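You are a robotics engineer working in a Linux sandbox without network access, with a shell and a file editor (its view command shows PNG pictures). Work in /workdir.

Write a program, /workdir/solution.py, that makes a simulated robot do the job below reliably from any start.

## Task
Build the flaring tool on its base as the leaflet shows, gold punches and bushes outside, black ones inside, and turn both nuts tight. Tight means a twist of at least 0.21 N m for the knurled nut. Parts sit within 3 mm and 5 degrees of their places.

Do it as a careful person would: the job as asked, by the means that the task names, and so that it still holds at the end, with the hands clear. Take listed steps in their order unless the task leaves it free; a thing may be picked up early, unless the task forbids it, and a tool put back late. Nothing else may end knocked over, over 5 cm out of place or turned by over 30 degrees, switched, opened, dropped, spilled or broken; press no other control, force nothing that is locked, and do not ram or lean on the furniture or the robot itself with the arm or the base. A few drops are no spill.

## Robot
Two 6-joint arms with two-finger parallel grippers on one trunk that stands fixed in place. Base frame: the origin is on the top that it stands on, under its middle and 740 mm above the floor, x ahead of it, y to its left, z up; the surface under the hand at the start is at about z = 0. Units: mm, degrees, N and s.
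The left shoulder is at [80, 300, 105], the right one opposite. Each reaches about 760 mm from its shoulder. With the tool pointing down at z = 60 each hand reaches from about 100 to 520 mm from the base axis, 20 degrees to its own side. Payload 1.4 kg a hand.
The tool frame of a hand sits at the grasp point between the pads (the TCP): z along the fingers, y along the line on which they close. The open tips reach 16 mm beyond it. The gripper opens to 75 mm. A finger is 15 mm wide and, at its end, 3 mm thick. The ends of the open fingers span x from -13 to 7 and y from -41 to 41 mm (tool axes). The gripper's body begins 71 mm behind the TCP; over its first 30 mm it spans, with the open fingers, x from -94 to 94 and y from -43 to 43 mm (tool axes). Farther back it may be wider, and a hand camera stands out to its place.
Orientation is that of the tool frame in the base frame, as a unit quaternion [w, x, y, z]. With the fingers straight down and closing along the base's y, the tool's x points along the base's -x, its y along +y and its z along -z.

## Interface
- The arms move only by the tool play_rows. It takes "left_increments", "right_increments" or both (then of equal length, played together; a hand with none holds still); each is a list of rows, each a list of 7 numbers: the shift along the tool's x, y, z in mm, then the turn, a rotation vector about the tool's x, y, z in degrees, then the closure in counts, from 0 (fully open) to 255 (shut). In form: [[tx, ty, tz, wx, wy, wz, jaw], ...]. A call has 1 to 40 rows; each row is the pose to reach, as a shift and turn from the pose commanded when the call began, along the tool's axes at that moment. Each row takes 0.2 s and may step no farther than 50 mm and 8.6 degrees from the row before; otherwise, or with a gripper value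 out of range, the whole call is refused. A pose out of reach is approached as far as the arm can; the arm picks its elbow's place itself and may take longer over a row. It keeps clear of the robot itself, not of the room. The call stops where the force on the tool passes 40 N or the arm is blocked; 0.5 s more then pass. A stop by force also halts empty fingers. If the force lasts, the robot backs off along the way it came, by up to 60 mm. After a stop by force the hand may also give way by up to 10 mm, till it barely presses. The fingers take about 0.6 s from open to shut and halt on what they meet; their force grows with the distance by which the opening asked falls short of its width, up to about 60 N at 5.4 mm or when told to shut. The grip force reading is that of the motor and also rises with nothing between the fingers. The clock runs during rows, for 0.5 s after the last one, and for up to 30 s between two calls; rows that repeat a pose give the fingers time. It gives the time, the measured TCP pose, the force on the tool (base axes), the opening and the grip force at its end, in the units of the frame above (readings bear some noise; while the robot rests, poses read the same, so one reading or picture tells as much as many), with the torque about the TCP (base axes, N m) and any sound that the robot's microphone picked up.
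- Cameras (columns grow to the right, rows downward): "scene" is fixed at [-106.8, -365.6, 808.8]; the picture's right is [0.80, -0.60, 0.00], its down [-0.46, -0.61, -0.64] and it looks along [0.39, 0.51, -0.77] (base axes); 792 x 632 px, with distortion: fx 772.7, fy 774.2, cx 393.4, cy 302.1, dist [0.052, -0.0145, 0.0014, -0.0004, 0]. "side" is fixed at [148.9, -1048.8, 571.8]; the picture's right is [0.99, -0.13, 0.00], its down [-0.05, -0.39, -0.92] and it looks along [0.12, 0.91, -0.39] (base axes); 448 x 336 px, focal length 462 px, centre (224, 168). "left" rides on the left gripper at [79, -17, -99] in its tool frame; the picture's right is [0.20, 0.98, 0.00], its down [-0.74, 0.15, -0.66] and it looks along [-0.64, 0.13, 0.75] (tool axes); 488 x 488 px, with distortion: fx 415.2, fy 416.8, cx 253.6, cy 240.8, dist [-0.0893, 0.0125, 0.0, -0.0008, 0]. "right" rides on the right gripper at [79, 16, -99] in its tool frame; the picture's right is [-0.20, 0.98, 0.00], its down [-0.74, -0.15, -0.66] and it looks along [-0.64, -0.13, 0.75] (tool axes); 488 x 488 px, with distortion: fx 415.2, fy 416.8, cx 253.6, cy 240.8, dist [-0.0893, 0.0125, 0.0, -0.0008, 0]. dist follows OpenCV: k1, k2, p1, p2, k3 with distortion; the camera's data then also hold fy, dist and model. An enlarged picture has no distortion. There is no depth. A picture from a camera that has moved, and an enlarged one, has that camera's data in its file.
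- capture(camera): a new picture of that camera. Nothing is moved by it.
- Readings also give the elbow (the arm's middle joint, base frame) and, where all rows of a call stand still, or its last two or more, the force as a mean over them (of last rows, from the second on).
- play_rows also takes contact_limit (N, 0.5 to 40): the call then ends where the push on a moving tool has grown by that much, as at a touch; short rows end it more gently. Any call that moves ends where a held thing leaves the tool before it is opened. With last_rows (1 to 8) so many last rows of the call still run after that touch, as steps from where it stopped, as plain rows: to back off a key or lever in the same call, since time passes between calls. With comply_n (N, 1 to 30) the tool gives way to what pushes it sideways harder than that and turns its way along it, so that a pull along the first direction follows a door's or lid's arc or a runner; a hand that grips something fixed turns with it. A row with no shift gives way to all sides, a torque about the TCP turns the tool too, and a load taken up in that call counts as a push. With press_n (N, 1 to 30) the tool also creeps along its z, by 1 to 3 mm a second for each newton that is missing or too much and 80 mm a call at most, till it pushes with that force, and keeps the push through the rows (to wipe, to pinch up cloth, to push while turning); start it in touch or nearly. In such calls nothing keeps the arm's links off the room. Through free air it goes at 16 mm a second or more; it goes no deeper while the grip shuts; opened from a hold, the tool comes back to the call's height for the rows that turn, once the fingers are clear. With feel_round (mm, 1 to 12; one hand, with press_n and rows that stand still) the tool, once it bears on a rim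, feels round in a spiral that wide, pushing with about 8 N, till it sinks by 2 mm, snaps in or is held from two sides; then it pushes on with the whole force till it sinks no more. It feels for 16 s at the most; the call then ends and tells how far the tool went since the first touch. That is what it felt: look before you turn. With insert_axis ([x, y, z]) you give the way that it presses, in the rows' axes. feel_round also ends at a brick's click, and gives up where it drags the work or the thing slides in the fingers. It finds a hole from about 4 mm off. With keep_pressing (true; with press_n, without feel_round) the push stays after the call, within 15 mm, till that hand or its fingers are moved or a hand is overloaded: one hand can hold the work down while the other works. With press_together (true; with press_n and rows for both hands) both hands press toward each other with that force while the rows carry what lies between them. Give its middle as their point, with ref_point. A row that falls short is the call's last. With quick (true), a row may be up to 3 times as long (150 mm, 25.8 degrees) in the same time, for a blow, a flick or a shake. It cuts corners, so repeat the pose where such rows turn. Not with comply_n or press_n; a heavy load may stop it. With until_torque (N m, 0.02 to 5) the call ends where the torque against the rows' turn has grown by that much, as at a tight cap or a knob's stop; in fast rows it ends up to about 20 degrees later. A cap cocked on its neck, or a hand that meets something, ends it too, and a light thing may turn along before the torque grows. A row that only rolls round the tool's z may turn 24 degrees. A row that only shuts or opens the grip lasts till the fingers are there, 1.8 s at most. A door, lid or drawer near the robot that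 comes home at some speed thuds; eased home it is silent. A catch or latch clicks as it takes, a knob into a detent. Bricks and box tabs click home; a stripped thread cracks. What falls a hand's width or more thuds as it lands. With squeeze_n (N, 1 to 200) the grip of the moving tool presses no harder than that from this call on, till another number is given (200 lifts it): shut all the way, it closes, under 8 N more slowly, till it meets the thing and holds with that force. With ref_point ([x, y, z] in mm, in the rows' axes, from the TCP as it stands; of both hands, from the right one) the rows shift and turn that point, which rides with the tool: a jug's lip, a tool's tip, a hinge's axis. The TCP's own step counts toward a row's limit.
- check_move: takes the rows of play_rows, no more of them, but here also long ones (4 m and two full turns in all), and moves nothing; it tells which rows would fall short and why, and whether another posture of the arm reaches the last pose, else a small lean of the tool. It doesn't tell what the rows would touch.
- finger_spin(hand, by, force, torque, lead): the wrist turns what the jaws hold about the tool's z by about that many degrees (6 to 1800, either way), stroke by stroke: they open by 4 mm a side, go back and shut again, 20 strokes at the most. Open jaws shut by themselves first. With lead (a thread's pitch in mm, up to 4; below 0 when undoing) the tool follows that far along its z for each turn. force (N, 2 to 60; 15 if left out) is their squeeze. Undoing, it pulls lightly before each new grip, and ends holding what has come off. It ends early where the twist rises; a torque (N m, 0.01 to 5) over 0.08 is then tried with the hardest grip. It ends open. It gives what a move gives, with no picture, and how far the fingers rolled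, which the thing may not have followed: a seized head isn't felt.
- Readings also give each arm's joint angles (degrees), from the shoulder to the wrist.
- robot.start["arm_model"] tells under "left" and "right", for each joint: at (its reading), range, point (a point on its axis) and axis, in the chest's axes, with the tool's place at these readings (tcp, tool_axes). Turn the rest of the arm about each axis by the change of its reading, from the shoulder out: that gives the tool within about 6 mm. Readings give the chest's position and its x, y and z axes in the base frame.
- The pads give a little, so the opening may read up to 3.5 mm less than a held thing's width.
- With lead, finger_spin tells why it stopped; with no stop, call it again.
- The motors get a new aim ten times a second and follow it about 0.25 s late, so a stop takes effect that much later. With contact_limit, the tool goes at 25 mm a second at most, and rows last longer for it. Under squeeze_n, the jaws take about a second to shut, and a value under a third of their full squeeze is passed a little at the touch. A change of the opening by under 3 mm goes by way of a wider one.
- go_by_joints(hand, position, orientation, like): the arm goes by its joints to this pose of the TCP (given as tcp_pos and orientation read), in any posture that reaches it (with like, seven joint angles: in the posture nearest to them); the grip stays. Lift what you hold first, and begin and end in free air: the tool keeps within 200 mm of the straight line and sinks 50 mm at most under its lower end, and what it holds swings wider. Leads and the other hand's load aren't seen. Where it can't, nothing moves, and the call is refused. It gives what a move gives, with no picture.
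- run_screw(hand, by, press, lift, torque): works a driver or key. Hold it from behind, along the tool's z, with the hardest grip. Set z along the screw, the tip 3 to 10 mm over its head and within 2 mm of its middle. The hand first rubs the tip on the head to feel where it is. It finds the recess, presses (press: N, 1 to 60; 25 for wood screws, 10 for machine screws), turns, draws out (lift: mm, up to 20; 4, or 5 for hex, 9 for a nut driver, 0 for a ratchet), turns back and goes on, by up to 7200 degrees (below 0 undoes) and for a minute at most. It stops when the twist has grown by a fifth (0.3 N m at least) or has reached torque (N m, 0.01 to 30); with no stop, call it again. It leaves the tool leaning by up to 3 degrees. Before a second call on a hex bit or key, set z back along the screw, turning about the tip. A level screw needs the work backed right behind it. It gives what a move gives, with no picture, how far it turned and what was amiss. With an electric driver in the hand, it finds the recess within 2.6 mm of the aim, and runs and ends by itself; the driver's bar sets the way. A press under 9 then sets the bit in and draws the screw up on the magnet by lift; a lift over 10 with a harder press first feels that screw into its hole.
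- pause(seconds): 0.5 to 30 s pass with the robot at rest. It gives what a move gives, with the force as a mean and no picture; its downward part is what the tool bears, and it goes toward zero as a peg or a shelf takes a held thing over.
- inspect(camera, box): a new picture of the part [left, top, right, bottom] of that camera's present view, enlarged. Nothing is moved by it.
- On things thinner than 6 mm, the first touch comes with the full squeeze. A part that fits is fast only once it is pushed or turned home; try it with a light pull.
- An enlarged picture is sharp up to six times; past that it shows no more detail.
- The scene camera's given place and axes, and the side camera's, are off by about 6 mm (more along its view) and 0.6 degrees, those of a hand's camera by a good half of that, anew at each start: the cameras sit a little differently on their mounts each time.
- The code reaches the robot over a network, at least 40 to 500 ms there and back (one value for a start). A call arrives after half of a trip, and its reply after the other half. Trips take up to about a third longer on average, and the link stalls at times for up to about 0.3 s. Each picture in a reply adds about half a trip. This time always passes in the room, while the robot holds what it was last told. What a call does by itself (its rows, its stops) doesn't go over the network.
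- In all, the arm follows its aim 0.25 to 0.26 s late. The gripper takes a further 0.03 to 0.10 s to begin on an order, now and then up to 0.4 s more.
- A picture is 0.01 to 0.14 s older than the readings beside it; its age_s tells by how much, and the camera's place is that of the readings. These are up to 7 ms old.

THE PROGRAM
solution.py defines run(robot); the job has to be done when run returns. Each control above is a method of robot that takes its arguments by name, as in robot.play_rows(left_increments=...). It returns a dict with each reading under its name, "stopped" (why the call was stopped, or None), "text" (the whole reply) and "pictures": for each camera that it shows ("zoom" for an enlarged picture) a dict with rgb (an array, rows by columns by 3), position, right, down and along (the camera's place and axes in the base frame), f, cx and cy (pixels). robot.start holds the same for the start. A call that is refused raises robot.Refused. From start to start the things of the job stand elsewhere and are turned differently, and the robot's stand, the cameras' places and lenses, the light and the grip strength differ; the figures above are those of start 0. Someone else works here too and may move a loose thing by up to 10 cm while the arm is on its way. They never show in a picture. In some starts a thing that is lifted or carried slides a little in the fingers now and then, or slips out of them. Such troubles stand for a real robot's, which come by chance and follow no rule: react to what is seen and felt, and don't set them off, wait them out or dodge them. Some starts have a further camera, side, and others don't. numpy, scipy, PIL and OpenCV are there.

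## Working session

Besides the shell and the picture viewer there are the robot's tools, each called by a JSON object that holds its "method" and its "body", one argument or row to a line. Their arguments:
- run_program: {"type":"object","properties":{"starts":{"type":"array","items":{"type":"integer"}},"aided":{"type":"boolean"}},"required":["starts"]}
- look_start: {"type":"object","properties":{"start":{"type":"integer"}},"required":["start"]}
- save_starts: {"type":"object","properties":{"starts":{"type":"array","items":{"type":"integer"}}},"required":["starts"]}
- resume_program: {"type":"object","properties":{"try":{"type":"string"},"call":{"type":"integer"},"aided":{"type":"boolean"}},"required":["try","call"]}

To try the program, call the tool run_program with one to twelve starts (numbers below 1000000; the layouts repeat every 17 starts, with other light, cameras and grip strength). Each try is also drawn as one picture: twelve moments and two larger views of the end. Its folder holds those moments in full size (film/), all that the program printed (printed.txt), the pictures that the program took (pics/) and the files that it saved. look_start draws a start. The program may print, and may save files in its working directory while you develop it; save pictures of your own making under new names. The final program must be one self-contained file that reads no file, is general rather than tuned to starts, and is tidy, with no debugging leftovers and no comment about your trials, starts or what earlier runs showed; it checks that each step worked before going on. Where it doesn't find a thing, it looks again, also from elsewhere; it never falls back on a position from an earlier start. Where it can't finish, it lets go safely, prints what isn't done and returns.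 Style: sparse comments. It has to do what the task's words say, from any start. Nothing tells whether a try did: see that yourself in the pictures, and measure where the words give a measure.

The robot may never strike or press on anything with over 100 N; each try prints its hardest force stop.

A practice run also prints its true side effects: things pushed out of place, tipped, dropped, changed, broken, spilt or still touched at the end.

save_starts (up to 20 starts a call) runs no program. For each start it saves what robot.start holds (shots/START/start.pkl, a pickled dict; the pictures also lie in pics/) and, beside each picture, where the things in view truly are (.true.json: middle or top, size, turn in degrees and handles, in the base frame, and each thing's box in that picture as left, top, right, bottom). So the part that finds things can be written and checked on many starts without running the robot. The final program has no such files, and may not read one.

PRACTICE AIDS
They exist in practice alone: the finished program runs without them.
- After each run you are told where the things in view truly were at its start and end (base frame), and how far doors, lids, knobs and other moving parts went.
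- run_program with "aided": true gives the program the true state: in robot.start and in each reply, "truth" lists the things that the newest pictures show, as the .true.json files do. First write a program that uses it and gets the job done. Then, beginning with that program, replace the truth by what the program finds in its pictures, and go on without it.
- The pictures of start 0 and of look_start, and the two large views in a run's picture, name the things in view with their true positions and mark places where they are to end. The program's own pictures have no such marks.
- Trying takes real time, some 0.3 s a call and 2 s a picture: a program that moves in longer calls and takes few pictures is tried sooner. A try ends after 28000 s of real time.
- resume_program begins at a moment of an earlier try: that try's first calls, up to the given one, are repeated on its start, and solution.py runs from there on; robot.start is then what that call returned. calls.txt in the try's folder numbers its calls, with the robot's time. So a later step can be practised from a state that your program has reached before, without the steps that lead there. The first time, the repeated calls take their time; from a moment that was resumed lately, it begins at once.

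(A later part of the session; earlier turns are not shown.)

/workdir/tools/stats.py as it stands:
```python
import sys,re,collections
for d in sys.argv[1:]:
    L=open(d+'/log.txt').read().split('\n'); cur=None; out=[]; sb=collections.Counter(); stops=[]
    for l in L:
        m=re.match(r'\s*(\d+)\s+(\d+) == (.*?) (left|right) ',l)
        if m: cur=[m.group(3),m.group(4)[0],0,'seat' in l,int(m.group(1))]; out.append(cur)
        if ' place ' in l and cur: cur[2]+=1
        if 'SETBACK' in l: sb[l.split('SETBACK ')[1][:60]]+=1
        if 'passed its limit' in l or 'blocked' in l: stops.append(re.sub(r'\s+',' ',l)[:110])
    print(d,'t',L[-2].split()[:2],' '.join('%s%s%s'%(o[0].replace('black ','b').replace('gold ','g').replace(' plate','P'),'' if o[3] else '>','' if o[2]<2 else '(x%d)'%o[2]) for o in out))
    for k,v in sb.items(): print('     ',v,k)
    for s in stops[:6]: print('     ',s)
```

```bash
cd /workdir; python3 tools/stats.py runs/033*; for s in 72 81; do echo == $s; awk '/== nut/{f=1} f' runs/033_start$s/log.txt | grep -v "   STOP\|TEXT" | cut -c1-200 | sed -n 1,120p; done
```

```text
runs/033_start67 t ['2856', '1583'] drag> dowel dowel dieP dieP bbush bbush gbush gbush collar collar spring spring punchP bpunch gpunch bpunch gpunch> gpunch nut> backingP nut nut
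      1 the die plate is not where it was
runs/033_start70 t ['3002', '1713'] gpunch> gpunch> drag> dowel dowel dieP bbush bbush gbush gbush collar collar spring spring punchP gpunch gpunch bpunch bpunch> bpunch backingP nut nut
runs/033_start71 t ['4502', '4030'] punchP> drag> dowel dowel dieP bbush bbush gbush gbush collar collar spring spring punchP bpunch bpunch gpunch gpunch nut> nut> nut> nut> nut> nut> backingP> nut> nut> nut> nut> nut> nut> nut> nut> nut> nut> nut> nut> nut> nut> nut> nut> nut> backingP> backingP> backingP> nut> backingP> nut> nut> backingP> nut> backingP> nut> nut> backingP> backingP> backingP> backingP> backingP> backingP> backingP> backingP> backingP> backingP> backingP> backingP> backingP> backingP> backingP> backingP> backingP> backingP> nut> nut> nut> nut> nut> nut> nut> nut> nut> nut> nut> nut> nut> nut> nut> nut> nut> nut> nut> nut> nut> backingP> backingP> backingP> nut>
      1 the black punch has tumbled
      2 the black punch does not get to its place
      1 the left arm was stopped: stopped in row 8 (left hand): the 
      1 the nut has tumbled
      1 the backing plate is not where it was
      1 the right arm was stopped: stopped in row 19 (right hand): t
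      1 the left arm was stopped: stopped in row 33 (left hand): the
runs/033_start72 t ['3909', '2239'] drag> dowel dowel dieP bbush bbush gbush gbush collar collar spring spring punchP gpunch gpunch bpunch bpunch backingP(x3) nut nut
      10 the nut does not run down
runs/033_start74 t ['3398', '2028'] drag> dowel dowel dieP bbush bbush gbush gbush collar collar spring spring punchP bpunch bpunch gpunch gpunch gpunch gpunch> gpunch backingP nut nut
      1 the jaws did not close on the gold punch
      1 the gold punch is not where it was
runs/033_start75 t ['2963', '2485'] gpunch> drag> drag> dowel dowel dieP bbush bbush gbush gbush collar collar spring spring punchP bpunch gpunch gpunch bpunch> bpunch gpunch> gpunch> gpunch backingP nut nut
      1 the gold punch cannot be fitted as it is held
      1 the gold punch is not where it was
      1 cannot find the gold punch
      1 the gold punch did not come up
      1 no free path for the left arm
      10 no arm can turn this nut
runs/033_start77 t ['3010', '1794'] dieP> drag> dowel dowel dowel dieP bbush bbush gbush gbush collar collar collar spring spring punchP bpunch gpunch bpunch gpunch backingP nut nut
      1 the dowel is not where it was
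      1 the base is not where it was
runs/033_start81 t ['3706', '2273'] punchP> drag> punchP> drag> dowel dowel dieP bbush bbush gbush gbush collar collar spring spring punchP gpunch gpunch bpunch bpunch> bpunch backingP nut nut
      10 the nut does not run down
== 72
1399  954 == nut left [402.4  58.7  43. ] seat 2 [-0.  0. 11.  0. 20. -0.]
1409  965    fit#642 nut           sup 0.78 sc 0.39 n 318 [ 1.3  0.3 -0.6  0.1  0.1  0. ] [0.3 0.1 0.3]
1411  966    fit#644 nut           sup 0.81 sc 0.43 n 482 [ 0.4  0.1  0.1 -0.1 -0.2  0. ] [0.2 0.1 0.2]
1414  970   at [ 0.5 -0.   1.   0.  -0.1 -0.2]
1417  972   grip 31.0
1420  974    fit#651 nut           sup 0.81 sc 0.46 n 476 [ 0.9  0.1 -0.7 -0.4  0.3  0.1] [0.1 0.1 0.2]
1420  974   place 2.957322341946627 0.0 [-77.2  13.5  88.2  58.2   2.1   2.7]
1426  978    fit#653 nut           sup 0.86 sc 0.50 n 476 [ 0.  0. -0. -0.  0.  0.] [0.1 0.1 0.2]
1429  978    fit#654 base          sup 0.77 sc 0.41 n 946 [ 3.9 -3.1  0.2 -0.3 -0.   0.1] [0.2 0.2 0.3]
1433  981    fit#657 base          sup 0.76 sc 0.40 n 1102 [ 2.7 -3.7 -0.5 -0.2  0.  -0. ] [0.1 0.2 0.3]
1437  985   at gate 6 (0, 0) 1.4 [-0.5 -0.1] [-0.3 -0.  -0.3  0.2  0.1  0. ]
1441  986   push -1.5 0.4 [-0.5  0.8] [1.8, -3.5, 6.7]
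1445  987   push -1.5 0.4 [-0.5  0.7] [1.8, -2.3, 6.9]
1451  990    fit#666 base          sup 0.78 sc 0.41 n 735 [ 0.4  0.4 -0.4 -0.2 -0.  -0. ] [0.2 0.2 0.3]
1451  990    fit#666 nut           sup 0.88 sc 0.51 n 159 [ 0.1 -0.   0.5  0.2  0.1 -0. ] [0.1 0.3 0.3]
1451  990 checkpoint 666
1451  990 == nut left [397.4 214.6  43. ] seat 2 [ 0.  0. 11. -0. 30. -0.]
1455  995    fit#668 nut           sup 0.75 sc 0.38 n 335 [ 0.4 -0.1 -0.9 -0.   0.3  0. ] [0.3 0.1 0.3]
1457  997    fit#670 nut           sup 0.72 sc 0.41 n 445 [ 0.2 -0.3 -0.2  0.  -0.2  0. ] [0.2 0.1 0.1]
1459  999   at [-0.2  0.6 -0.3  0.2  0.1  0.1]
1462 1001   grip 31.0
1465 1003    fit#675 nut           sup 0.78 sc 0.47 n 438 [ 0.1  0.1 -0.6 -0.1 -0.2  0.1] [0.1 0.1 0.2]
1465 1003   place 2.9858014619410858 0.0 [-60.8  30.1  67.8  52.7   3.    3.6]
1472 1007    fit#677 nut           sup 0.83 sc 0.48 n 438 [ 0. -0. -0. -0. -0.  0.] [0.1 0.1 0.2]
1473 1007    fit#678 base          sup 0.85 sc 0.47 n 345 [ 0.8  0.6  0.1 -0.   0.1 -0.1] [0.3 0.5 0.4]
1475 1009    fit#680 base          sup 0.86 sc 0.49 n 361 [ 1.7  0.8  0.4 -0.   0.   0. ] [0.3 0.5 0.3]
1479 1013   at gate 6 (0, 0) 1.1 [0.1 0.6] [-0.1 -0.4 -0.1 -0.3  0.2  0.1]
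1482 1014   push -1.5 0.1 [-0.1  0.9] [2.2, -5.8, 4.0]
1485 1015   push -1.5 0.1 [-0.1  0.9] [2.6, -5.4, 2.9]
1491 1019    fit#690 base          sup 0.86 sc 0.43 n 196 [ 1.4  1.1 -0.1 -0.  -0.   0.1] [0.4 0.8 0.6]
1491 1019    fit#690 nut           sup 0.81 sc 0.46 n 165 [0.2 0.1 0.2 0.1 0.1 0. ] [0.2 0.2 0.2]
1491 1019 checkpoint 690
1499 1033    fit#693 nut           sup 0.78 sc 0.42 n 456 [-1.   3.1  2.6  0.1  0.1 -0. ] [0.1 0.  0.2]
1505 1037   grip 30.7
1535 1044   stroke [140.1 -68.7 113.6] 245 None
1542 1053    fit#700 nut           sup 0.82 sc 0.43 n 467 [ 0.4 -0.5 -0.9  0.3  0.1  0. ] [0.1 0.  0.2]
1551 1056   grip 30.4
1582 1063   stroke [140.5 -69.1 112.7] 245 None
1589 1072    fit#707 nut           sup 0.80 sc 0.44 n 466 [-0.4 -0.2 -1.1  0.2  0.1  0. ] [0.1 0.  0.2]
1599 1077   grip 30.1
1632 1084   stroke [140.1 -69.2 111.6] 244 None
1639 1093    fit#715 nut           sup 0.81 sc 0.42 n 466 [-0.4  0.2 -1.   0.2  0.1  0. ] [0.1 0.  0.2]
1646 1097   grip 30.4
1677 1105   stroke [139.6 -69.  110.6] 245 None
1684 1114    fit#723 nut           sup 0.79 sc 0.42 n 466 [ 0.4  0.3 -1.   0.3  0.   0. ] [0.1 0.  0.2]
1692 1117   grip 30.7
1721 1124   stroke [140.  -68.7 109.6] 245 None
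1727 1133    fit#730 nut           sup 0.81 sc 0.43 n 466 [ 0.  -0.5 -1.2  0.2  0.1  0. ] [0.1 0.  0.2]
1734 1136   grip 31.0
1763 1144   stroke [140.  -69.1 108.4] 245 None
1770 1153    fit#737 nut           sup 0.82 sc 0.43 n 466 [ 0.2 -0.1 -0.8  0.2 -0.   0. ] [0.1 0.  0.2]
1779 1158   grip 31.0
1811 1166   stroke [140.2 -69.2 107.6] 245 None
1817 1175    fit#746 nut           sup 0.83 sc 0.44 n 466 [-0.2 -0.1 -1.2  0.2  0.1  0. ] [0.1 0.  0.2]
1825 1179   grip 30.4
1859 1186   stroke [140.  -69.3 106.4] 244 None
1870 1196    fit#754 nut           sup 0.85 sc 0.45 n 467 [ 0.5 -0.1 -0.8  0.2  0.   0. ] [0.1 0.  0.2]
1882 1200   grip 30.1
1918 1207   stroke [140.4 -69.3 105.6] 244 None
1926 1216    fit#761 nut           sup 0.83 sc 0.45 n 466 [-0.4  0.  -0.9  0.2  0.1  0. ] [0.1 0.  0.2]
1935 1221   grip 30.4
1974 1228   stroke [140.  -69.3 104.7] 244 None
1984 1237    fit#769 nut           sup 0.87 sc 0.44 n 466 [-0.9  0.3 -1.3  0.2  0.   0. ] [0.1 0.  0.2]
1994 1241   grip 30.4
2027 1248   stroke [139.1 -68.9 103.5] 128 None
2035 1254    fit#776 nut           sup 0.84 sc 0.43 n 466 [ 0.6 -0.2 -0.3  0.2  0.1  0. ] [0.1 0.  0.2]
2036 1256   nuts [(np.float64(103.1), False), (np.float64(111.0), False)]
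2036 1256 checkpoint 777
2039 1259    fit#779 nut           sup 0.75 sc 0.41 n 456 [-0.2  1.9  0.7 -0.  -0.  -0. ] [0.1 0.1 0.2]
2050 1265   grip 30.1
2081 1272   stroke [ 290.8 -125.8  111.7] 240 None
2088 1281    fit#788 nut           sup 0.82 sc 0.45 n 466 [ 0.3 -0.4 -1.2  0.1 -0.   0. ] [0.1 0.1 0.2]
2097 1285   grip 30.1
2133 1292   stroke [ 291.1 -126.2  110.4] 240 None
2142 1301    fit#796 nut           sup 0.83 sc 0.45 n 466 [ 0.1 -0.5 -1.   0.1 -0.   0. ] [0.1 0.1 0.2]
2150 1304   grip 30.1
2188 1311   stroke [ 291.3 -126.7  109.4] 238 None
2197 1320    fit#803 nut           sup 0.80 sc 0.43 n 466 [ 0.3 -0.2 -1.   0.1 -0.   0. ] [0.1 0.1 0.2]
2206 1324   grip 30.1
2244 1333   stroke [ 291.5 -126.9  108.4] 238 None
2255 1342    fit#811 nut           sup 0.82 sc 0.45 n 466 [-0.1 -0.1 -0.7  0.1 -0.1  0. ] [0.1 0.1 0.2]
2263 1346   grip 30.4
2273 1348   stroke [ 291.5 -126.9  107.7] 23 stopped in row 6 (right hand): the torque grew by the amount
2278 1351    fit#819 nut           sup 0.83 sc 0.45 n 467 [-0.2  0.2 -0.1  0.  -0.1  0. ] [0.1 0.1 0.2]
2286 1355   grip 30.7
2291 1357   stroke [ 291.3 -126.7  107.6] 3 stopped in row 4 (right hand): the torque grew by the amount
2295 1359    fit#826 nut           sup 0.81 sc 0.43 n 466 [ 0.1 -0.3  0.1  0.1 -0.1  0. ] [0.1 0.1 0.2]
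2304 1363   grip 30.4
2311 1364   stroke [ 291.4 -127.   107.7] 3 stopped in row 4 (right hand): the torque grew by the amount
2315 1367    fit#833 nut           sup 0.80 sc 0.45 n 466 [-0.1 -0.1 -0.1  0.1 -0.1  0. ] [0.1 0.1 0.2]
2329 1372   grip 30.1
2335 1373   stroke [ 291.3 -127.   107.6] 2 stopped in row 4 (right hand): the torque grew by the amount
2340 1375    fit#841 nut           sup 0.83 sc 0.45 n 466 [-0.1  0.2 -0.3  0.1  0.   0. ] [0.1 0.1 0.2]
2349 1379   grip 30.1
2355 1380   stroke [ 291.2 -126.9  107.2] 2 stopped in row 4 (right hand): the torque grew by the amount
2360 1383    fit#848 nut           sup 0.80 sc 0.43 n 466 [-0.2 -0.1  0.1  0.1 -0.1  0. ] [0.1 0.1 0.2]
2360 1383 SETBACK the nut does not run down
2411 1421    fit#882 base          sup 0.87 sc 0.48 n 547 [ 1.4  0.7 -0.2 -0.   0.  -0.1] [0.6 0.7 0.9]
2412 1421    fit#882 board         sup 0.87 sc 0.40 n 372 [-0.4  0.3  0.5 -0.  -0.  -0. ] [0.7 0.5 0.9]
2412 1421 checkpoint 883
2419 1433    fit#887 nut           sup 0.77 sc 0.40 n 456 [ 0.   0.3 -0.4  0.1  0.  -0. ] [0.2 0.  0.2]
2420 1434   nuts [(np.float64(102.7), False), (np.float64(107.3), np.False_)]
2420 1434 checkpoint 888
2422 1437    fit#890 nut           sup 0.74 sc 0.40 n 456 [-0.4  0.9  0.   0.  -0.   0. ] [0.1 0.1 0.2]
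2432 1442   grip 30.1
2453 1446   stroke [ 290.6 -126.1  107.4] 50 stopped in row 8 (right hand): the torque grew by the amount
2459 1450    fit#898 nut           sup 0.81 sc 0.45 n 466 [ 0.7 -0.9  0.1  0.1 -0.   0. ] [0.1 0.1 0.2]
2468 1454   grip 30.7
2475 1455   stroke [ 291.3 -127.   107.4] 1 stopped in row 4 (right hand): the torque grew by the amount
2480 1458    fit#906 nut           sup 0.80 sc 0.44 n 467 [-0.4  0.6 -0.   0.1 -0.1 -0. ] [0.1 0.1 0.2]
2490 1461   grip 30.7
2497 1463   stroke [ 290.9 -126.4  107.4] 1 stopped in row 4 (right hand): the torque grew by the amount
2502 1465    fit#913 nut           sup 0.79 sc 0.44 n 466 [ 0.1 -0.3 -0.1  0.  -0.   0. ] [0.1 0.1 0.2]
2513 1469   grip 30.7
2520 1471   stroke [ 291.  -126.7  107.3] 1 stopped in row 4 (right hand): the torque grew by the amount
2524 1473    fit#921 nut           sup 0.80 sc 0.43 n 466 [-0.1 -0.  -0.2  0.  -0.1  0. ] [0.1 0.1 0.2]
2536 1479   grip 30.4
2543 1480   stroke [ 290.9 -126.7  107.2] 1 stopped in row 4 (right hand): the torque grew by the amount
2548 1483    fit#930 nut           sup 0.81 sc 0.44 n 466 [ 0.4 -0.2 -0.1  0.  -0.1  0. ] [0.1 0.1 0.2]
2548 1483 SETBACK the nut does not run down
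== 81
1482 1086 == nut left [474.9 102.4  43. ] seat 3 [-0. -0. 11. -0. 20.  0.]
1489 1097    fit#710 nut           sup 0.82 sc 0.41 n 315 [ 0.9  0.1 -1.   0.2  0.3 -0. ] [0.2 0.1 0.3]
1491 1099    fit#712 nut           sup 0.86 sc 0.45 n 467 [ 0.2  0.1 -0.6 -0.1 -0.2 -0. ] [0.2 0.1 0.2]
1493 1102   at [ 0.1 -0.1 -0.1  0.1 -0.  -0.2]
1495 1104   grip 31.0
1498 1106    fit#718 nut           sup 0.88 sc 0.52 n 491 [ 0.4 -0.  -0.3 -0.1 -0.   0. ] [0.1 0.  0.2]
1498 1106   place 2.9382347498112646 0.0 [-78.   13.5  87.7  59.4   5.5  14.6]
1504 1110    fit#720 nut           sup 0.88 sc 0.52 n 491 [ 0.  -0.  -0.   0.1 -0.  -0. ] [0.1 0.  0.2]
1505 1110    fit#721 base          sup 0.83 sc 0.41 n 867 [ 1.3 -6.   0.4 -0.3  0.2 -0.4] [0.1 0.2 0.3]
1509 1113    fit#724 base          sup 0.84 sc 0.43 n 743 [ 2.1 -5.6 -0.  -0.2  0.2 -0.3] [0.1 0.2 0.3]
1512 1116   at gate 6 (0, 0) 1.2 [ 0.5 -0.7] [-0.  -0.   0.2 -0.4  0.4  0.3]
1516 1117   push -1.5 4.9 [ 0.2 -0.1] [-0.2, -0.4, 15.9]
1522 1121   at gate 6 (1.3, 0) 1.1 [-0.8 -1. ] [-0.   0.1 -0.1  0.1  0.3  0. ]
1526 1122   push -1.5 5.3 [-0.3  0.1] [0.7, 0.2, 13.6]
1531 1126   at gate 6 (-1.3, 0) 0.9 [ 0.3 -0.2] [-0.1 -0.   0.2 -0.5 -0.1 -0.1]
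1535 1127   push -1.5 0.1 [-0.1  0.5] [0.7, -5.4, 7.1]
1538 1128   push -1.5 0.0 [-0.2  0.6] [1.9, -2.6, 7.6]
1543 1131    fit#743 base          sup 0.82 sc 0.40 n 579 [ 0.1  0.1 -0.6 -0.2  0.   0. ] [0.1 0.3 0.4]
1543 1131    fit#743 nut           sup 0.87 sc 0.54 n 157 [ 0.3  0.1  0.3 -0.1  0.1 -0. ] [0.1 0.3 0.3]
1543 1131 checkpoint 743
1543 1131 == nut left [474.  258.4  43. ] seat 2 [-0.  0. 11.  0. 30.  0.]
1547 1136    fit#745 nut           sup 0.81 sc 0.44 n 325 [ 0.1  1.7 -0.9  0.2  0.1 -0. ] [0.3 0.1 0.2]
1549 1138    fit#747 nut           sup 0.84 sc 0.45 n 439 [ 0.1  1.3 -0.4  0.1 -0.1 -0. ] [0.2 0.1 0.1]
1551 1142   at [ 0.3  0.3  0.8 -0.   0.3 -0.1]
1554 1145   grip 31.0
1557 1147    fit#754 nut           sup 0.86 sc 0.51 n 461 [ 0.6 -0.  -0.7 -0.1 -0.   0.1] [0.1 0.  0.2]
1557 1147   place 2.8920038953998355 0.0 [-61.8  28.4  70.2  51.4   1.4   1.7]
1564 1151    fit#756 nut           sup 0.91 sc 0.51 n 461 [ 0. -0. -0. -0. -0.  0.] [0.1 0.  0.2]
1565 1151    fit#757 base          sup 0.84 sc 0.45 n 301 [ 1.   0.8  0.3 -0.1  0.1 -0.2] [0.3 0.6 0.4]
1569 1154    fit#760 base          sup 0.87 sc 0.49 n 298 [ 2.   1.   0.3 -0.1  0.1 -0.1] [0.3 0.6 0.4]
1572 1157   at gate 6 (0, 0) 1.3 [-0.2 -0.3] [ 0.  -0.4  0.5 -0.9  0.2  0. ]
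1576 1158   push -1.5 0.2 [-0.5  1.9] [0.8, -5.2, 7.8]
1579 1159   push -1.5 0.1 [-0.5  1.9] [0.9, -4.1, 7.2]
1584 1163    fit#769 base          sup 0.91 sc 0.49 n 168 [ 1.7  1.3 -0.5 -0.   0.1 -0. ] [0.4 0.9 0.6]
1584 1163    fit#769 nut           sup 0.85 sc 0.54 n 165 [ 0.1  0.1  0.6 -0.   0.1  0. ] [0.2 0.2 0.2]
1584 1163 checkpoint 769
1594 1176    fit#772 nut           sup 0.71 sc 0.35 n 455 [-1.5  3.3  2.3  0.1  0.1 -0. ] [0.2 0.  0.2]
1605 1181   grip 30.4
1635 1189   stroke [132.6 -70.9 113.3] 245 None
1643 1197    fit#780 nut           sup 0.77 sc 0.40 n 465 [ 1.  -0.3 -1.2  0.2  0.1  0. ] [0.1 0.  0.2]
1650 1201   grip 30.7
1679 1208   stroke [133.6 -71.2 112.1] 245 None
1687 1217    fit#787 nut           sup 0.74 sc 0.39 n 465 [ 0.1  0.1 -1.   0.2  0.1  0. ] [0.1 0.  0.2]
1697 1221   grip 30.7
1723 1228   stroke [133.7 -71.1 111.1] 245 None
1730 1237    fit#794 nut           sup 0.78 sc 0.40 n 465 [ 0.2 -0.2 -1.   0.2  0.1  0. ] [0.1 0.  0.2]
1736 1241   grip 31.0
1761 1248   stroke [133.9 -71.2 110.1] 244 None
1768 1257    fit#801 nut           sup 0.73 sc 0.38 n 465 [-0.2 -0.1 -1.   0.2  0.1  0. ] [0.1 0.  0.2]
1775 1261   grip 31.0
1800 1269   stroke [133.8 -71.3 109.1] 245 None
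1807 1277    fit#809 nut           sup 0.81 sc 0.41 n 465 [ 0.1  0.1 -1.   0.2  0.1  0. ] [0.1 0.  0.2]
1817 1283   grip 30.7
1841 1291   stroke [133.8 -71.1 108.2] 245 None
1848 1300    fit#818 nut           sup 0.77 sc 0.39 n 465 [ 0.2  0.  -0.9  0.1  0.1  0. ] [0.1 0.  0.2]
1856 1304   grip 30.4
1893 1311   stroke [134.  -71.1 107.3] 245 None
1900 1320    fit#826 nut           sup 0.82 sc 0.42 n 465 [-0.4 -0.1 -1.1  0.1  0.   0. ] [0.1 0.  0.2]
1914 1325   grip 30.4
1945 1333   stroke [133.6 -71.2 106.2] 244 None
1953 1341    fit#834 nut           sup 0.81 sc 0.43 n 465 [-0.   0.2 -1.   0.1  0.1  0. ] [0.1 0.  0.2]
1962 1345   grip 30.7
1999 1352   stroke [133.5 -70.9 105.2] 244 None
2007 1362    fit#841 nut           sup 0.82 sc 0.43 n 465 [ 0.1 -0.2 -1.1  0.1  0.2  0. ] [0.1 0.  0.2]
2016 1366   grip 30.7
2050 1373   stroke [133.6 -71.2 104.1] 245 None
2057 1382    fit#849 nut           sup 0.81 sc 0.40 n 465 [-0.  -0.1 -1.1  0.2  0.1  0. ] [0.1 0.  0.2]
2058 1384   nuts [(np.float64(103.0), False), (np.float64(111.0), False)]
2058 1384 checkpoint 850
2061 1387    fit#852 nut           sup 0.73 sc 0.40 n 455 [-1.5  2.7  0.6 -0.  -0.  -0. ] [0.1 0.1 0.2]
2070 1392   grip 30.0
2101 1400   stroke [ 284.  -123.3  111.6] 239 None
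2110 1408    fit#860 nut           sup 0.81 sc 0.45 n 465 [ 0.2 -0.6 -0.7  0.1 -0.   0. ] [0.1 0.1 0.2]
2118 1413   grip 30.4
2148 1420   stroke [ 284.3 -123.9  110.9] 240 None
2154 1429    fit#868 nut           sup 0.82 sc 0.45 n 465 [-0.4  0.2 -1.4  0.  -0.   0. ] [0.1 0.1 0.2]
2162 1432   grip 30.0
2191 1439   stroke [ 283.9 -123.7  109.5] 240 None
2198 1448    fit#875 nut           sup 0.81 sc 0.45 n 465 [ 0.7 -0.3 -0.9  0.1 -0.   0. ] [0.1 0.1 0.2]
2206 1452   grip 30.0
2235 1460   stroke [ 284.6 -124.   108.6] 239 None
2243 1468    fit#883 nut           sup 0.81 sc 0.44 n 465 [-0.1 -0.  -1.1  0.1 -0.   0. ] [0.1 0.1 0.2]
2252 1473   grip 30.4
2286 1481   stroke [ 284.5 -124.1  107.5] 170 stopped in row 25 (right hand): the torque grew by the amoun
2294 1489    fit#891 nut           sup 0.80 sc 0.44 n 466 [-0.4  0.1 -0.3 -0.  -0.1  0. ] [0.1 0.1 0.2]
2301 1492   grip 30.7
2307 1493   stroke [ 284.1 -124.   107.2] 2 stopped in row 4 (right hand): the torque grew by the amount
2311 1496    fit#898 nut           sup 0.83 sc 0.44 n 465 [ 0.2 -0.2  0.1  0.  -0.2  0. ] [0.1 0.1 0.2]
2320 1499   grip 30.7
2326 1501   stroke [ 284.3 -124.2  107.3] 1 stopped in row 3 (right hand): the torque grew by the amount
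2330 1503    fit#905 nut           sup 0.81 sc 0.44 n 465 [-0.4  0.5 -0.1  0.  -0.2  0. ] [0.1 0.1 0.2]
2338 1506   grip 30.4
2345 1508   stroke [ 283.9 -123.7  107.2] 1 stopped in row 4 (right hand): the torque grew by the amount
2349 1510    fit#912 nut           sup 0.81 sc 0.44 n 465 [ 0.2 -0.5  0.   0.  -0.1  0. ] [0.1 0.1 0.2]
2361 1515   grip 30.4
2366 1516   stroke [ 284.2 -124.2  107.2] 2 stopped in row 4 (right hand): the torque grew by the amount
2370 1518    fit#920 nut           sup 0.81 sc 0.45 n 465 [-0.2 -0.4 -0.2  0.  -0.1  0. ] [0.1 0.1 0.2]
2370 1518 SETBACK the nut does not run down
2406 1547    fit#944 base          sup 0.74 sc 0.38 n 398 [ 1.   1.7  0.   0.   0.  -0.9] [0.5 0.3 1. ]
2406 1547    fit#944 board         sup 0.88 sc 0.42 n 345 [-0.1 -0.   0.3  0.  -0.   0. ] [0.5 0.4 1. ]
2406 1547 checkpoint 946
2412 1557    fit#949 nut           sup 0.75 sc 0.38 n 456 [-1.4  0.4 -0.2  0.1  0.   0. ] [0.2 0.  0.2]
2413 1558   nuts [(np.float64(102.9), False), (np.float64(107.0), np.False_)]
2413 1558 checkpoint 950
2416 1561    fit#952 nut           sup 0.79 sc 0.40 n 455 [-0.3  0.8 -0.1 -0.  -0.1 -0. ] [0.1 0.1 0.2]
2423 1566   grip 30.0
2428 1567   stroke [ 283.8 -123.8  106.9] 4 stopped in row 3 (right hand): the torque grew by the amount
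2433 1570    fit#960 nut           sup 0.81 sc 0.44 n 465 [-0.2  0.2  0.1  0.  -0.1  0. ] [0.1 0.1 0.2]
2442 1574   grip 30.4
2455 1576   stroke [ 283.6 -123.6  106.9] 6 stopped in row 5 (right hand): the torque grew by the amount
2459 1578    fit#967 nut           sup 0.80 sc 0.44 n 465 [ 0.4 -0.7  0.3  0.  -0.2  0. ] [0.1 0.1 0.2]
2471 1582   grip 30.4
2483 1585   stroke [ 284.  -124.2  107.2] 8 stopped in row 6 (right hand): the torque grew by the amount
2488 1587    fit#974 nut           sup 0.83 sc 0.45 n 465 [ 0.1 -0.  -0.1  0.1 -0.1  0. ] [0.1 0.1 0.2]
2496 1591   grip 30.7
2508 1593   stroke [ 284.1 -124.3  107. ] 10 stopped in row 7 (right hand): the torque grew by the amount
2516 1596    fit#981 nut           sup 0.80 sc 0.44 n 465 [ 0.  -0.2 -0.1  0.  -0.1  0. ] [0.1 0.1 0.2]
2524 1600   grip 30.7
2534 1602   stroke [ 284.1 -124.4  106.9] 12 stopped in row 8 (right hand): the torque grew by the amount
2539 1605    fit#988 nut           sup 0.80 sc 0.44 n 465 [ 0.2  0.2 -0.1  0.  -0.1  0. ] [0.1 0.1 0.2]
```

```bash
cd /workdir; awk '/== punch plate.*seat/{f=1} f' runs/033_start71/log.txt | grep -v "   STOP\|TEXT" | cut -c1-200 | sed -n 20,135p; ls runs/033_start71/state | sort -n | tr '\n' ' '
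```

```text
1210  894 == black punch right [278.8 187.3   5.1] seat 3 [  0.  -0.  11.  -0. -60.  -0.]
1221  907    fit#522 black punch   sup 0.73 sc 0.44 n 219 [ 0.   2.  -0.3  0.2 -0.2 -0. ] [0.3 0.3 0.5]
1221  907   colour black punch [np.float64(0.0), np.float64(0.97)]
1224  909    fit#524 black punch   sup 0.85 sc 0.45 n 294 [-1.1  0.5  0.7  0.7 -0.6  0.2] [0.3 0.3 0.3]
1229  915   at [-0.3  0.7 -0.6  0.1 -0.2 -0.1]
1231  917   grip 10.4
1234  919    fit#533 black punch   sup 0.89 sc 0.56 n 209 [ 2.4 -0.1  0.2 -0.1  4.2 -0.2] [0.3 0.1 0.3]
1234  919   place 9.522393180486535 10.0 [ 32.2  18.8 115.8  52.6 -56.   81.2]
1243  926    fit#535 black punch   sup 0.88 sc 0.58 n 210 [ 0.1 -0.  -0.1  0.   0.   0. ] [0.3 0.1 0.3]
1245  926    fit#536 base          sup 0.89 sc 0.49 n 467 [-1.7  1.4  0.2 -0.1  0.4 -0.5] [0.1 0.1 0.3]
1248  928    fit#539 base          sup 0.86 sc 0.49 n 457 [-3.4  2.4  0.7 -0.1  0.5 -0.1] [0.2 0.1 0.3]
1251  932   at gate 30 (0, 0) 0.4 [0.1 0.3] [ 0.2  0.4 -0.   0.1 -0.5 -0.3]
1253  933   push 20 20.3 [-0.1  0.3] [-0.1, 0.3, 1.7]
1255  934    fit#545 base          sup 0.88 sc 0.49 n 607 [-3.5  2.5  0.4 -0.2  0.5 -0.1] [0.1 0.1 0.3]
1258  937   at gate 18 (0, 0) 1.5 [-0.2  0. ] [-0.1  0.2  0.1  0.1 -0.4 -0.4]
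1263  938   push 8.5 14.9 [-0.7  0.6] [0.4, -2.4, 5.5]
1269  942   at gate 18 (1.3, 0) 1.3 [-0.5  0.1] [ 0.   0.3 -0.1  0.2  0.4 -0.3]
1273  943   push 8.5 9.3 [-0.5  0.6] [-0.4, -0.5, 3.0]
1275  944   push 8.5 9.2 [-0.5  0.5] [0.2, -0.1, 1.3]
1280  948    fit#559 base          sup 0.85 sc 0.48 n 444 [ 1.5 -0.5  0.7 -0.1  0.3 -0.2] [0.2 0.1 0.3]
1280  948    fit#559 black punch   sup 0.90 sc 0.54 n 60 [ 0.   0.1 -0.  -0.1  0.1  0. ] [0.3 0.2 1.2]
1284  953    fit#561 base          sup 0.91 sc 0.52 n 854 [ 2.2  1.  -0.4 -0.2  0.2  0.1] [0.2 0.2 0.3]
1284  953    fit#561 black punch   sup 0.89 sc 0.46 n 48 [ 0.   0.   0.4  0.   0.  -0. ] [0.2 0.3 0.5]
1284  953 checkpoint 561
1290  953 == black punch left [230.3 176.7   4.8] seat 8 [-0.  0. 13.  0. 50. -0.]
1301  966    fit#564 black punch   sup 0.50 sc 0.30 n 234 [-2.4 -1.5 -0.1  0.2  0.  -0.4] [0.1 0.1 0.6]
1301  966    fit#564 black punch   sup 0.30 sc 0.15 n 139 [-5.9  9.5 -1.6 -9.2  4.3  0.1] [0.5 0.4 2.4]
1301  966    fit#564 black punch   sup 0.28 sc 0.12 n 162 [-6.1 13.   0.7  0.7  2.4 -0.4] [0.6 0.1 4.3]
1301  966    fit#564 black punch   sup 0.36 sc 0.17 n 168 [ -5.    6.1  -4.4   7.2 -12.    4. ] [0.3 0.3 2.1]
1301  966    fit#564 black punch   sup 0.30 sc 0.13 n 196 [-1.2  4.4 -1.3  1.4  3.7 -1.4] [0.2 0.3 2.1]
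1301  966    fit#564 black punch   sup 0.28 sc 0.12 n 166 [ 2.5 10.2  0.9 -5.3  8.8 -3. ] [0.9 0.7 2.4]
1301  966    fit#564 black punch   sup 0.18 sc 0.08 n 179 [ 5.1  5.4 -1.9  0.9 -3.8 -1.6] [0.7 0.8 3.2]
1301  966    fit#564 black punch   sup 0.30 sc 0.13 n 196 [-3.9  9.6 -4.4 -2.1 -1.7 -0.3] [0.3 0.2 2.6]
1301  966    fit#564 black punch   sup 0.22 sc 0.12 n 125 [-5.1 13.8  0.7 -5.3 -4.4  9.1] [0.8 0.1 5.6]
1301  966    fit#564 black punch   sup 0.26 sc 0.12 n 116 [-4.8 13.1  0.5  3.8 -0.1 -5.2] [0.7 0.2 5.3]
1302  966    fit#564 black punch   sup 0.31 sc 0.12 n 205 [-7.4  1.5 -1.3 22.1 -8.4  2. ] [0.2 0.5 2.3]
1302  966    fit#564 black punch   sup 0.42 sc 0.22 n 210 [-3.3 -2.5 -8.8 -6.8  0.5 -4.2] [0.2 0.2 1.6]
1302  966    fit#564 black punch   sup 0.26 sc 0.12 n 215 [ 3.5  3.8  1.6  9.7 19.3 -5.7] [0.7 0.4 2.3]
1302  966    fit#564 black punch   sup 0.24 sc 0.11 n 191 [  8.   14.3  -1.2   4.4 -14.8   7.4] [0.4 0.5 3.2]
1302  966    fit#564 black punch   sup 0.20 sc 0.08 n 235 [ 16.3  -2.   -2.1  10.1 -13.9   0.1] [0.5 0.8 4.5]
1302  966    fit#564 black punch   sup 0.19 sc 0.08 n 179 [-0.4 10.4  0.4 -6.7 -2.4 -7.6] [0.4 0.7 4.2]
1302  966    fit#564 black punch   sup 0.30 sc 0.16 n 227 [-4.3 11.  -4.1 17.2  5.1 -0.7] [0.2 0.2 1.6]
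1302  966    fit#564 black punch   sup 0.24 sc 0.09 n 216 [-10.5   4.6   0.  -12.6 -12.8   4.5] [0.4 0.6 3.8]
1302  966    fit#564 black punch   sup 0.21 sc 0.12 n 165 [-5.7 13.7 -0.6 -0.4 -0.6 13. ] [0.8 0.1 4.8]
1302  966    fit#564 black punch   sup 0.18 sc 0.10 n 160 [ -5.6  13.    0.9  -2.8   5.2 -13.3] [0.9 0.2 5.8]
1302  966    fit#564 black punch   sup 0.20 sc 0.08 n 138 [-1.   4.6 -1.   9.7 -5.6  3.3] [0.5 0.5 4.6]
1302  966    fit#564 black punch   sup 0.62 sc 0.32 n 218 [-3.  -2.  -5.2  1.4 -0.1 15.3] [0.1 0.2 1.4]
1302  966    fit#564 black punch   sup 0.62 sc 0.33 n 218 [ -3.   -2.   -5.3   1.1   0.8 -14.7] [0.1 0.2 1.4]
1302  966    fit#564 black punch   sup 0.14 sc 0.07 n 247 [ 7.7  3.  -0.1 -4.1 -7.1 -1.7] [0.6 0.4 4.2]
1302  966    fit#564 black punch   sup 0.22 sc 0.11 n 199 [ 8.7 12.9 -1.7  0.   1.4  1.5] [0.4 0.4 3. ]
1302  966    fit#564 black punch   sup 0.19 sc 0.11 n 200 [ 2.5  6.2  0.   0.9 -1.6 -0.3] [0.6 0.3 5. ]
1302  966    fit#564 black punch   sup 0.18 sc 0.08 n 155 [ 5.9  8.7 -2.6  9.6 -5.6  6.1] [0.5 0.5 3.7]
1303  966    fit#564 black punch   sup 0.32 sc 0.13 n 224 [-2.5  0.4 -1.8 -6.3 -0.   1.8] [0.1 0.2 1.4]
1303  966    fit#564 black punch   sup 0.25 sc 0.11 n 224 [-7.2  9.9 -0.5 -2.5 -1.4 -2.4] [0.3 0.2 1.7]
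1303  966    fit#564 black punch   sup 0.14 sc 0.05 n 220 [-11.7   7.2  -1.8  -2.2  -3.7  -2. ] [0.3 0.3 3.4]
1303  966    fit#564 black punch   sup 0.23 sc 0.12 n 176 [-5.5 13.6  1.5  5.8 -2.9 10.2] [0.7 0.1 4.8]
1303  966    fit#564 black punch   sup 0.21 sc 0.10 n 170 [-4.3  9.1 -0.5  1.4  1.8  3.8] [0.4 0.2 4.3]
1303  966    fit#564 black punch   sup 0.25 sc 0.10 n 167 [ 0.2  7.8 -1.9 -2.7 -0.8 -2.8] [0.4 0.2 4. ]
1303  966    fit#564 black punch   sup 0.68 sc 0.35 n 220 [-3.  -2.2 -5.7 27.8  7.7 -2.2] [0.1 0.2 1.4]
1303  966    fit#564 black punch   sup 0.24 sc 0.10 n 244 [  1.1   0.7  -1.3   2.9  -8.  -12.3] [0.4 0.3 3.9]
1303  966    fit#564 black punch   sup 0.28 sc 0.12 n 161 [  2.2  13.8  -3.4  -4.1 -19.1   7.1] [0.4 0.3 4.1]
1303  966    fit#564 black punch   sup 0.21 sc 0.09 n 189 [ 2.9  6.7 -0.1  0.4 -1.7  1.2] [0.4 0.3 3.6]
1303  966    fit#564 black punch   sup 0.23 sc 0.08 n 188 [ 2.2  6.5 -1.2 15.5 -2.4 -4.3] [0.3 0.4 4.1]
1303  966    fit#564 black punch   sup 0.27 sc 0.11 n 248 [-3.2  1.8  0.2 -3.2 -5.2  6.9] [0.3 0.3 3.2]
1303  966    fit#564 black punch   sup 0.21 sc 0.10 n 241 [-6.7 -0.1  1.7  5.9 10.1 -2.1] [0.3 0.4 3.5]
1303  966    fit#564 black punch   sup 0.26 sc 0.10 n 239 [-9.5 11.3 -0.1  5.8  3.1  3.3] [0.4 0.2 3.5]
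1303  966    fit#564 black punch   sup 0.24 sc 0.10 n 239 [-6.3  8.3  0.9  2.5 -1.8 -0.2] [0.4 0.1 3.4]
1303  966    fit#564 black punch   sup 0.29 sc 0.13 n 251 [-3.7  4.8  3.6  3.6  0.3 -0.9] [0.3 0.2 2.3]
1303  966    fit#564 black punch   sup 0.26 sc 0.11 n 227 [-1.5 14.2 -1.9 -7.3 -5.7  4.2] [0.3 0.1 3.4]
1303  966    fit#564 black punch   sup 0.29 sc 0.11 n 247 [ 0.6  0.6  1.7  5.1 -4.8  0.9] [0.3 0.3 3. ]
1303  966    fit#564 black punch   sup 0.28 sc 0.12 n 245 [-2.4 -1.4 -0.   0.8  4.2 -1.9] [0.3 0.3 3.1]
1303  966    fit#564 black punch   sup 0.36 sc 0.14 n 247 [-1.  -4.9 -0.3  2.5 -0.3  0. ] [0.2 0.3 2.6]
1303  966 SETBACK the black punch has tumbled
1356 1008    fit#593 base          sup 0.84 sc 0.47 n 515 [ 5.4  0.4 -0.1 -0.   0.  -0.1] [0.7 0.9 1. ]
1362 1014    fit#596 base          sup 0.71 sc 0.37 n 1349 [-0.8 -3.4  1.4 -0.2  0.   0. ] [0.2 0.2 0.1]
1368 1020    fit#598 base          sup 0.75 sc 0.41 n 628 [-0.3  1.9 -0.1 -0.3 -0.2  0. ] [0.1 0.1 0.4]
1368 1020    fit#593 board         sup 0.93 sc 0.49 n 331 [ 0.1 -0.3  0.1  0.  -0.   0.1] [0.8 1.4 0.9]
1368 1020 checkpoint 598
1373 1020 == gold punch left [367.7 288.2   4.9] seat 7 [ -0.  -0.  13.   0. -45.  -0.]
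1380 1029    fit#600 gold punch    sup 0.83 sc 0.40 n 277 [-0.2  0.9 -0.3 -0.  -0.5 -1. ] [0.5 0.1 0.4]
1380 1029   colour gold punch [np.float64(0.89), np.float64(0.01)]
1382 1031    fit#602 gold punch    sup 0.77 sc 0.37 n 254 [-0.2  0.1  0.1 -0.  -0.2  0. ] [0.6 0.1 0.3]
1385 1034   at [-0.3 -0.  -0.3 -0.2  0.1 -0. ]
1387 1036   grip 10.4
1391 1038    fit#608 gold punch    sup 0.84 sc 0.47 n 166 [ 0.1  0.1  0.2  0.3 -0.   0.3] [0.3 0.2 0.5]
1391 1038   place 8.650578412594268 3.0 [-92.5   6.9 122.7  44.8 -44.   97.7]
1403 1047    fit#610 gold punch    sup 0.83 sc 0.44 n 168 [ 0.3 -0.  -0.3  0.   0.2  0. ] [0.3 0.2 0.5]
1404 1047    fit#611 base          sup 0.70 sc 0.34 n 573 [ 0.  -0.5  0.1 -0.3 -0.1 -0.1] [0.3 0.1 0.5]
1408 1049    fit#614 base          sup 0.62 sc 0.33 n 609 [ 0.8 -0.2  0.3 -0.2 -0.2  0. ] [0.3 0.1 0.5]
1411 1052   at gate 30 (0, 0) 2.0 [-0.4 -0.3] [-0.1  0.3  0.1 -0.1 -0.5 -0.5]
1413 1054   push 20 19.3 [-1.1  0.4] [0.1, 0.1, 1.3]
1415 1055    fit#620 base          sup 0.62 sc 0.32 n 575 [ 0.8 -0.2  0.2 -0.3 -0.1 -0. ] [0.2 0.1 0.5]
1418 1058   at gate 18 (0, 0) 1.2 [0.4 0. ] [ 0.1  0.1 -0.1 -0.1 -0.4  0. ]
1424 1059   push 8 15.9 [1.2 0.8] [-11.5, 2.1, 10.3]
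1431 1063   at gate 18 (1.3, 0) 1.3 [ 0.2 -0.1] [-0.2  0.  -0.1  0.3  0.2 -0.4]
1438 1064   push 8 10.4 [0.1 0.3] [0.8, -0.8, 1.6]
1446 1066   push 1.5 4.6 [0.1 0.4] [0.8, -1.1, 3.3]
1464 1069    fit#634 base          sup 0.70 sc 0.36 n 577 [ 0.3 -0.9  0.3 -0.2  0.3 -0.1] [0.2 0.1 0.4]
1464 1069    fit#634 gold punch    sup 0.61 sc 0.40 n 37 [-0.  -0.  -1.2  0.  -0.   0. ] [0.3 0.3 2.2]
1468 1074    fit#636 base          sup 0.74 sc 0.38 n 877 [ 0.5 -1.1  1.1 -0.3 -0.   0.3] [0.1 0.3 0.3]
1468 1074    fit#636 gold punch    sup 0.81 sc 0.41 n 49 [-0.  -0.   0.3 -0.  -0.   0. ] [0.2 0.3 0.5]
1468 1074 checkpoint 636
1469 1074 == gold punch left [481.2 524.8   4.9] seat 10 [ 0. -0. 13. -0. 50.  0.]
1478 1086    fit#639 gold punch    sup 0.61 sc 0.27 n 227 [-0.2 -0.4 -0.2 -0.2 -0.1 -1.2] [0.1 0.1 0.6]
1478 1086   colour gold punch [np.float64(0.91), np.float64(0.03)]
1480 1087    fit#641 gold punch    sup 0.67 sc 0.31 n 309 [ 0.5 -1.  -0.5 -0.1 -0.1 -0.9] [0.1 0.1 0.4]
1483 1093   at [ 0.3  0.3  0.  -0.   0.5 -0. ]
1485 1095   grip 10.7
1487 1097    fit#649 gold punch    sup 0.44 sc 0.21 n 245 [ 1.   0.4 -0.7 -0.2  2.4  0.3] [0.3 0.1 0.5]
1487 1097    fit#649 gold punch    sup 0.81 sc 0.39 n 250 [ 1.1  0.5 -0.3 -0.6  6.7  0.9] [0.3 0.1 0.5]
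1487 1097   place 9.966605527390342 3.0 [-33.5  -7.9 130.9  25.2  49.5  48.5]
1496 1106    fit#651 gold punch    sup 0.80 sc 0.49 n 248 [ 0.1 -0.  -0.1  0.3  0.2 -0.4] [0.2 0.1 0.4]
1498 1106    fit#652 base          sup 0.67 sc 0.35 n 716 [ 0.2 -0.2  1.8 -0.5 -0.1  0.4] [0.1 0.5 0.1]
1502 1109    fit#655 base          sup 0.69 sc 0.36 n 758 [-1.3 -2.6  1.8 -0.5  0.1 -0.7] [0.1 0.4 0.1]
1505 1112   at gate 30 (0, 0) 1.1 [-0.4 -0.3] [-0.1 -0.1  0.4 -0.7  0.2  0.1]
1506 1113   push 20 20.2 [0.1 0.1] [-1.0, 0.3, -0.8]
114.pkl 139.pkl 153.pkl 181.pkl 207.pkl 240.pkl 266.pkl 291.pkl 319.pkl 343.pkl 376.pkl 412.pkl 449.pkl 482.pkl 519.pkl 561.pkl 598.pkl 636.pkl 670.pkl 691.pkl 709.pkl 727.pkl 745.pkl 763.pkl 781.pkl 802.pkl 824.pkl 843.pkl 864.pkl 885.pkl 906.pkl 927.pkl 948.pkl 969.pkl 990.pkl 1011.pkl 1067.pkl 1085.pkl 1103.pkl 1124.pkl 1145.pkl 1186.pkl 1218.pkl 1239.pkl 1258.pkl 1275.pkl 1297.pkl 1315.pkl 1334.pkl 1355.pkl 1376.pkl 1394.pkl 1412.pkl 1430.pkl 1451.pkl 1540.pkl 1560.pkl 1577.pkl 1596.pkl 1613.pkl 1633.pkl 1653.pkl 1672.pkl 1689.pkl 1735.pkl 1753.pkl 1771.pkl 1791.pkl 1811.pkl 1828.pkl 1846.pkl 1864.pkl 1882.pkl 1922.pkl 1944.pkl 1964.pkl 1982.pkl 2003.pkl 2021.pkl 2042.pkl 2060.pkl 2079.pkl 2097.pkl 2116.pkl 2135.pkl 2155.pkl 2174.pkl 2192.pkl 2213.pkl 2232.pkl 2250.pkl 2268.pkl 2287.pkl 2335.pkl 2352.pkl 2371.pkl 2388.pkl 
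```

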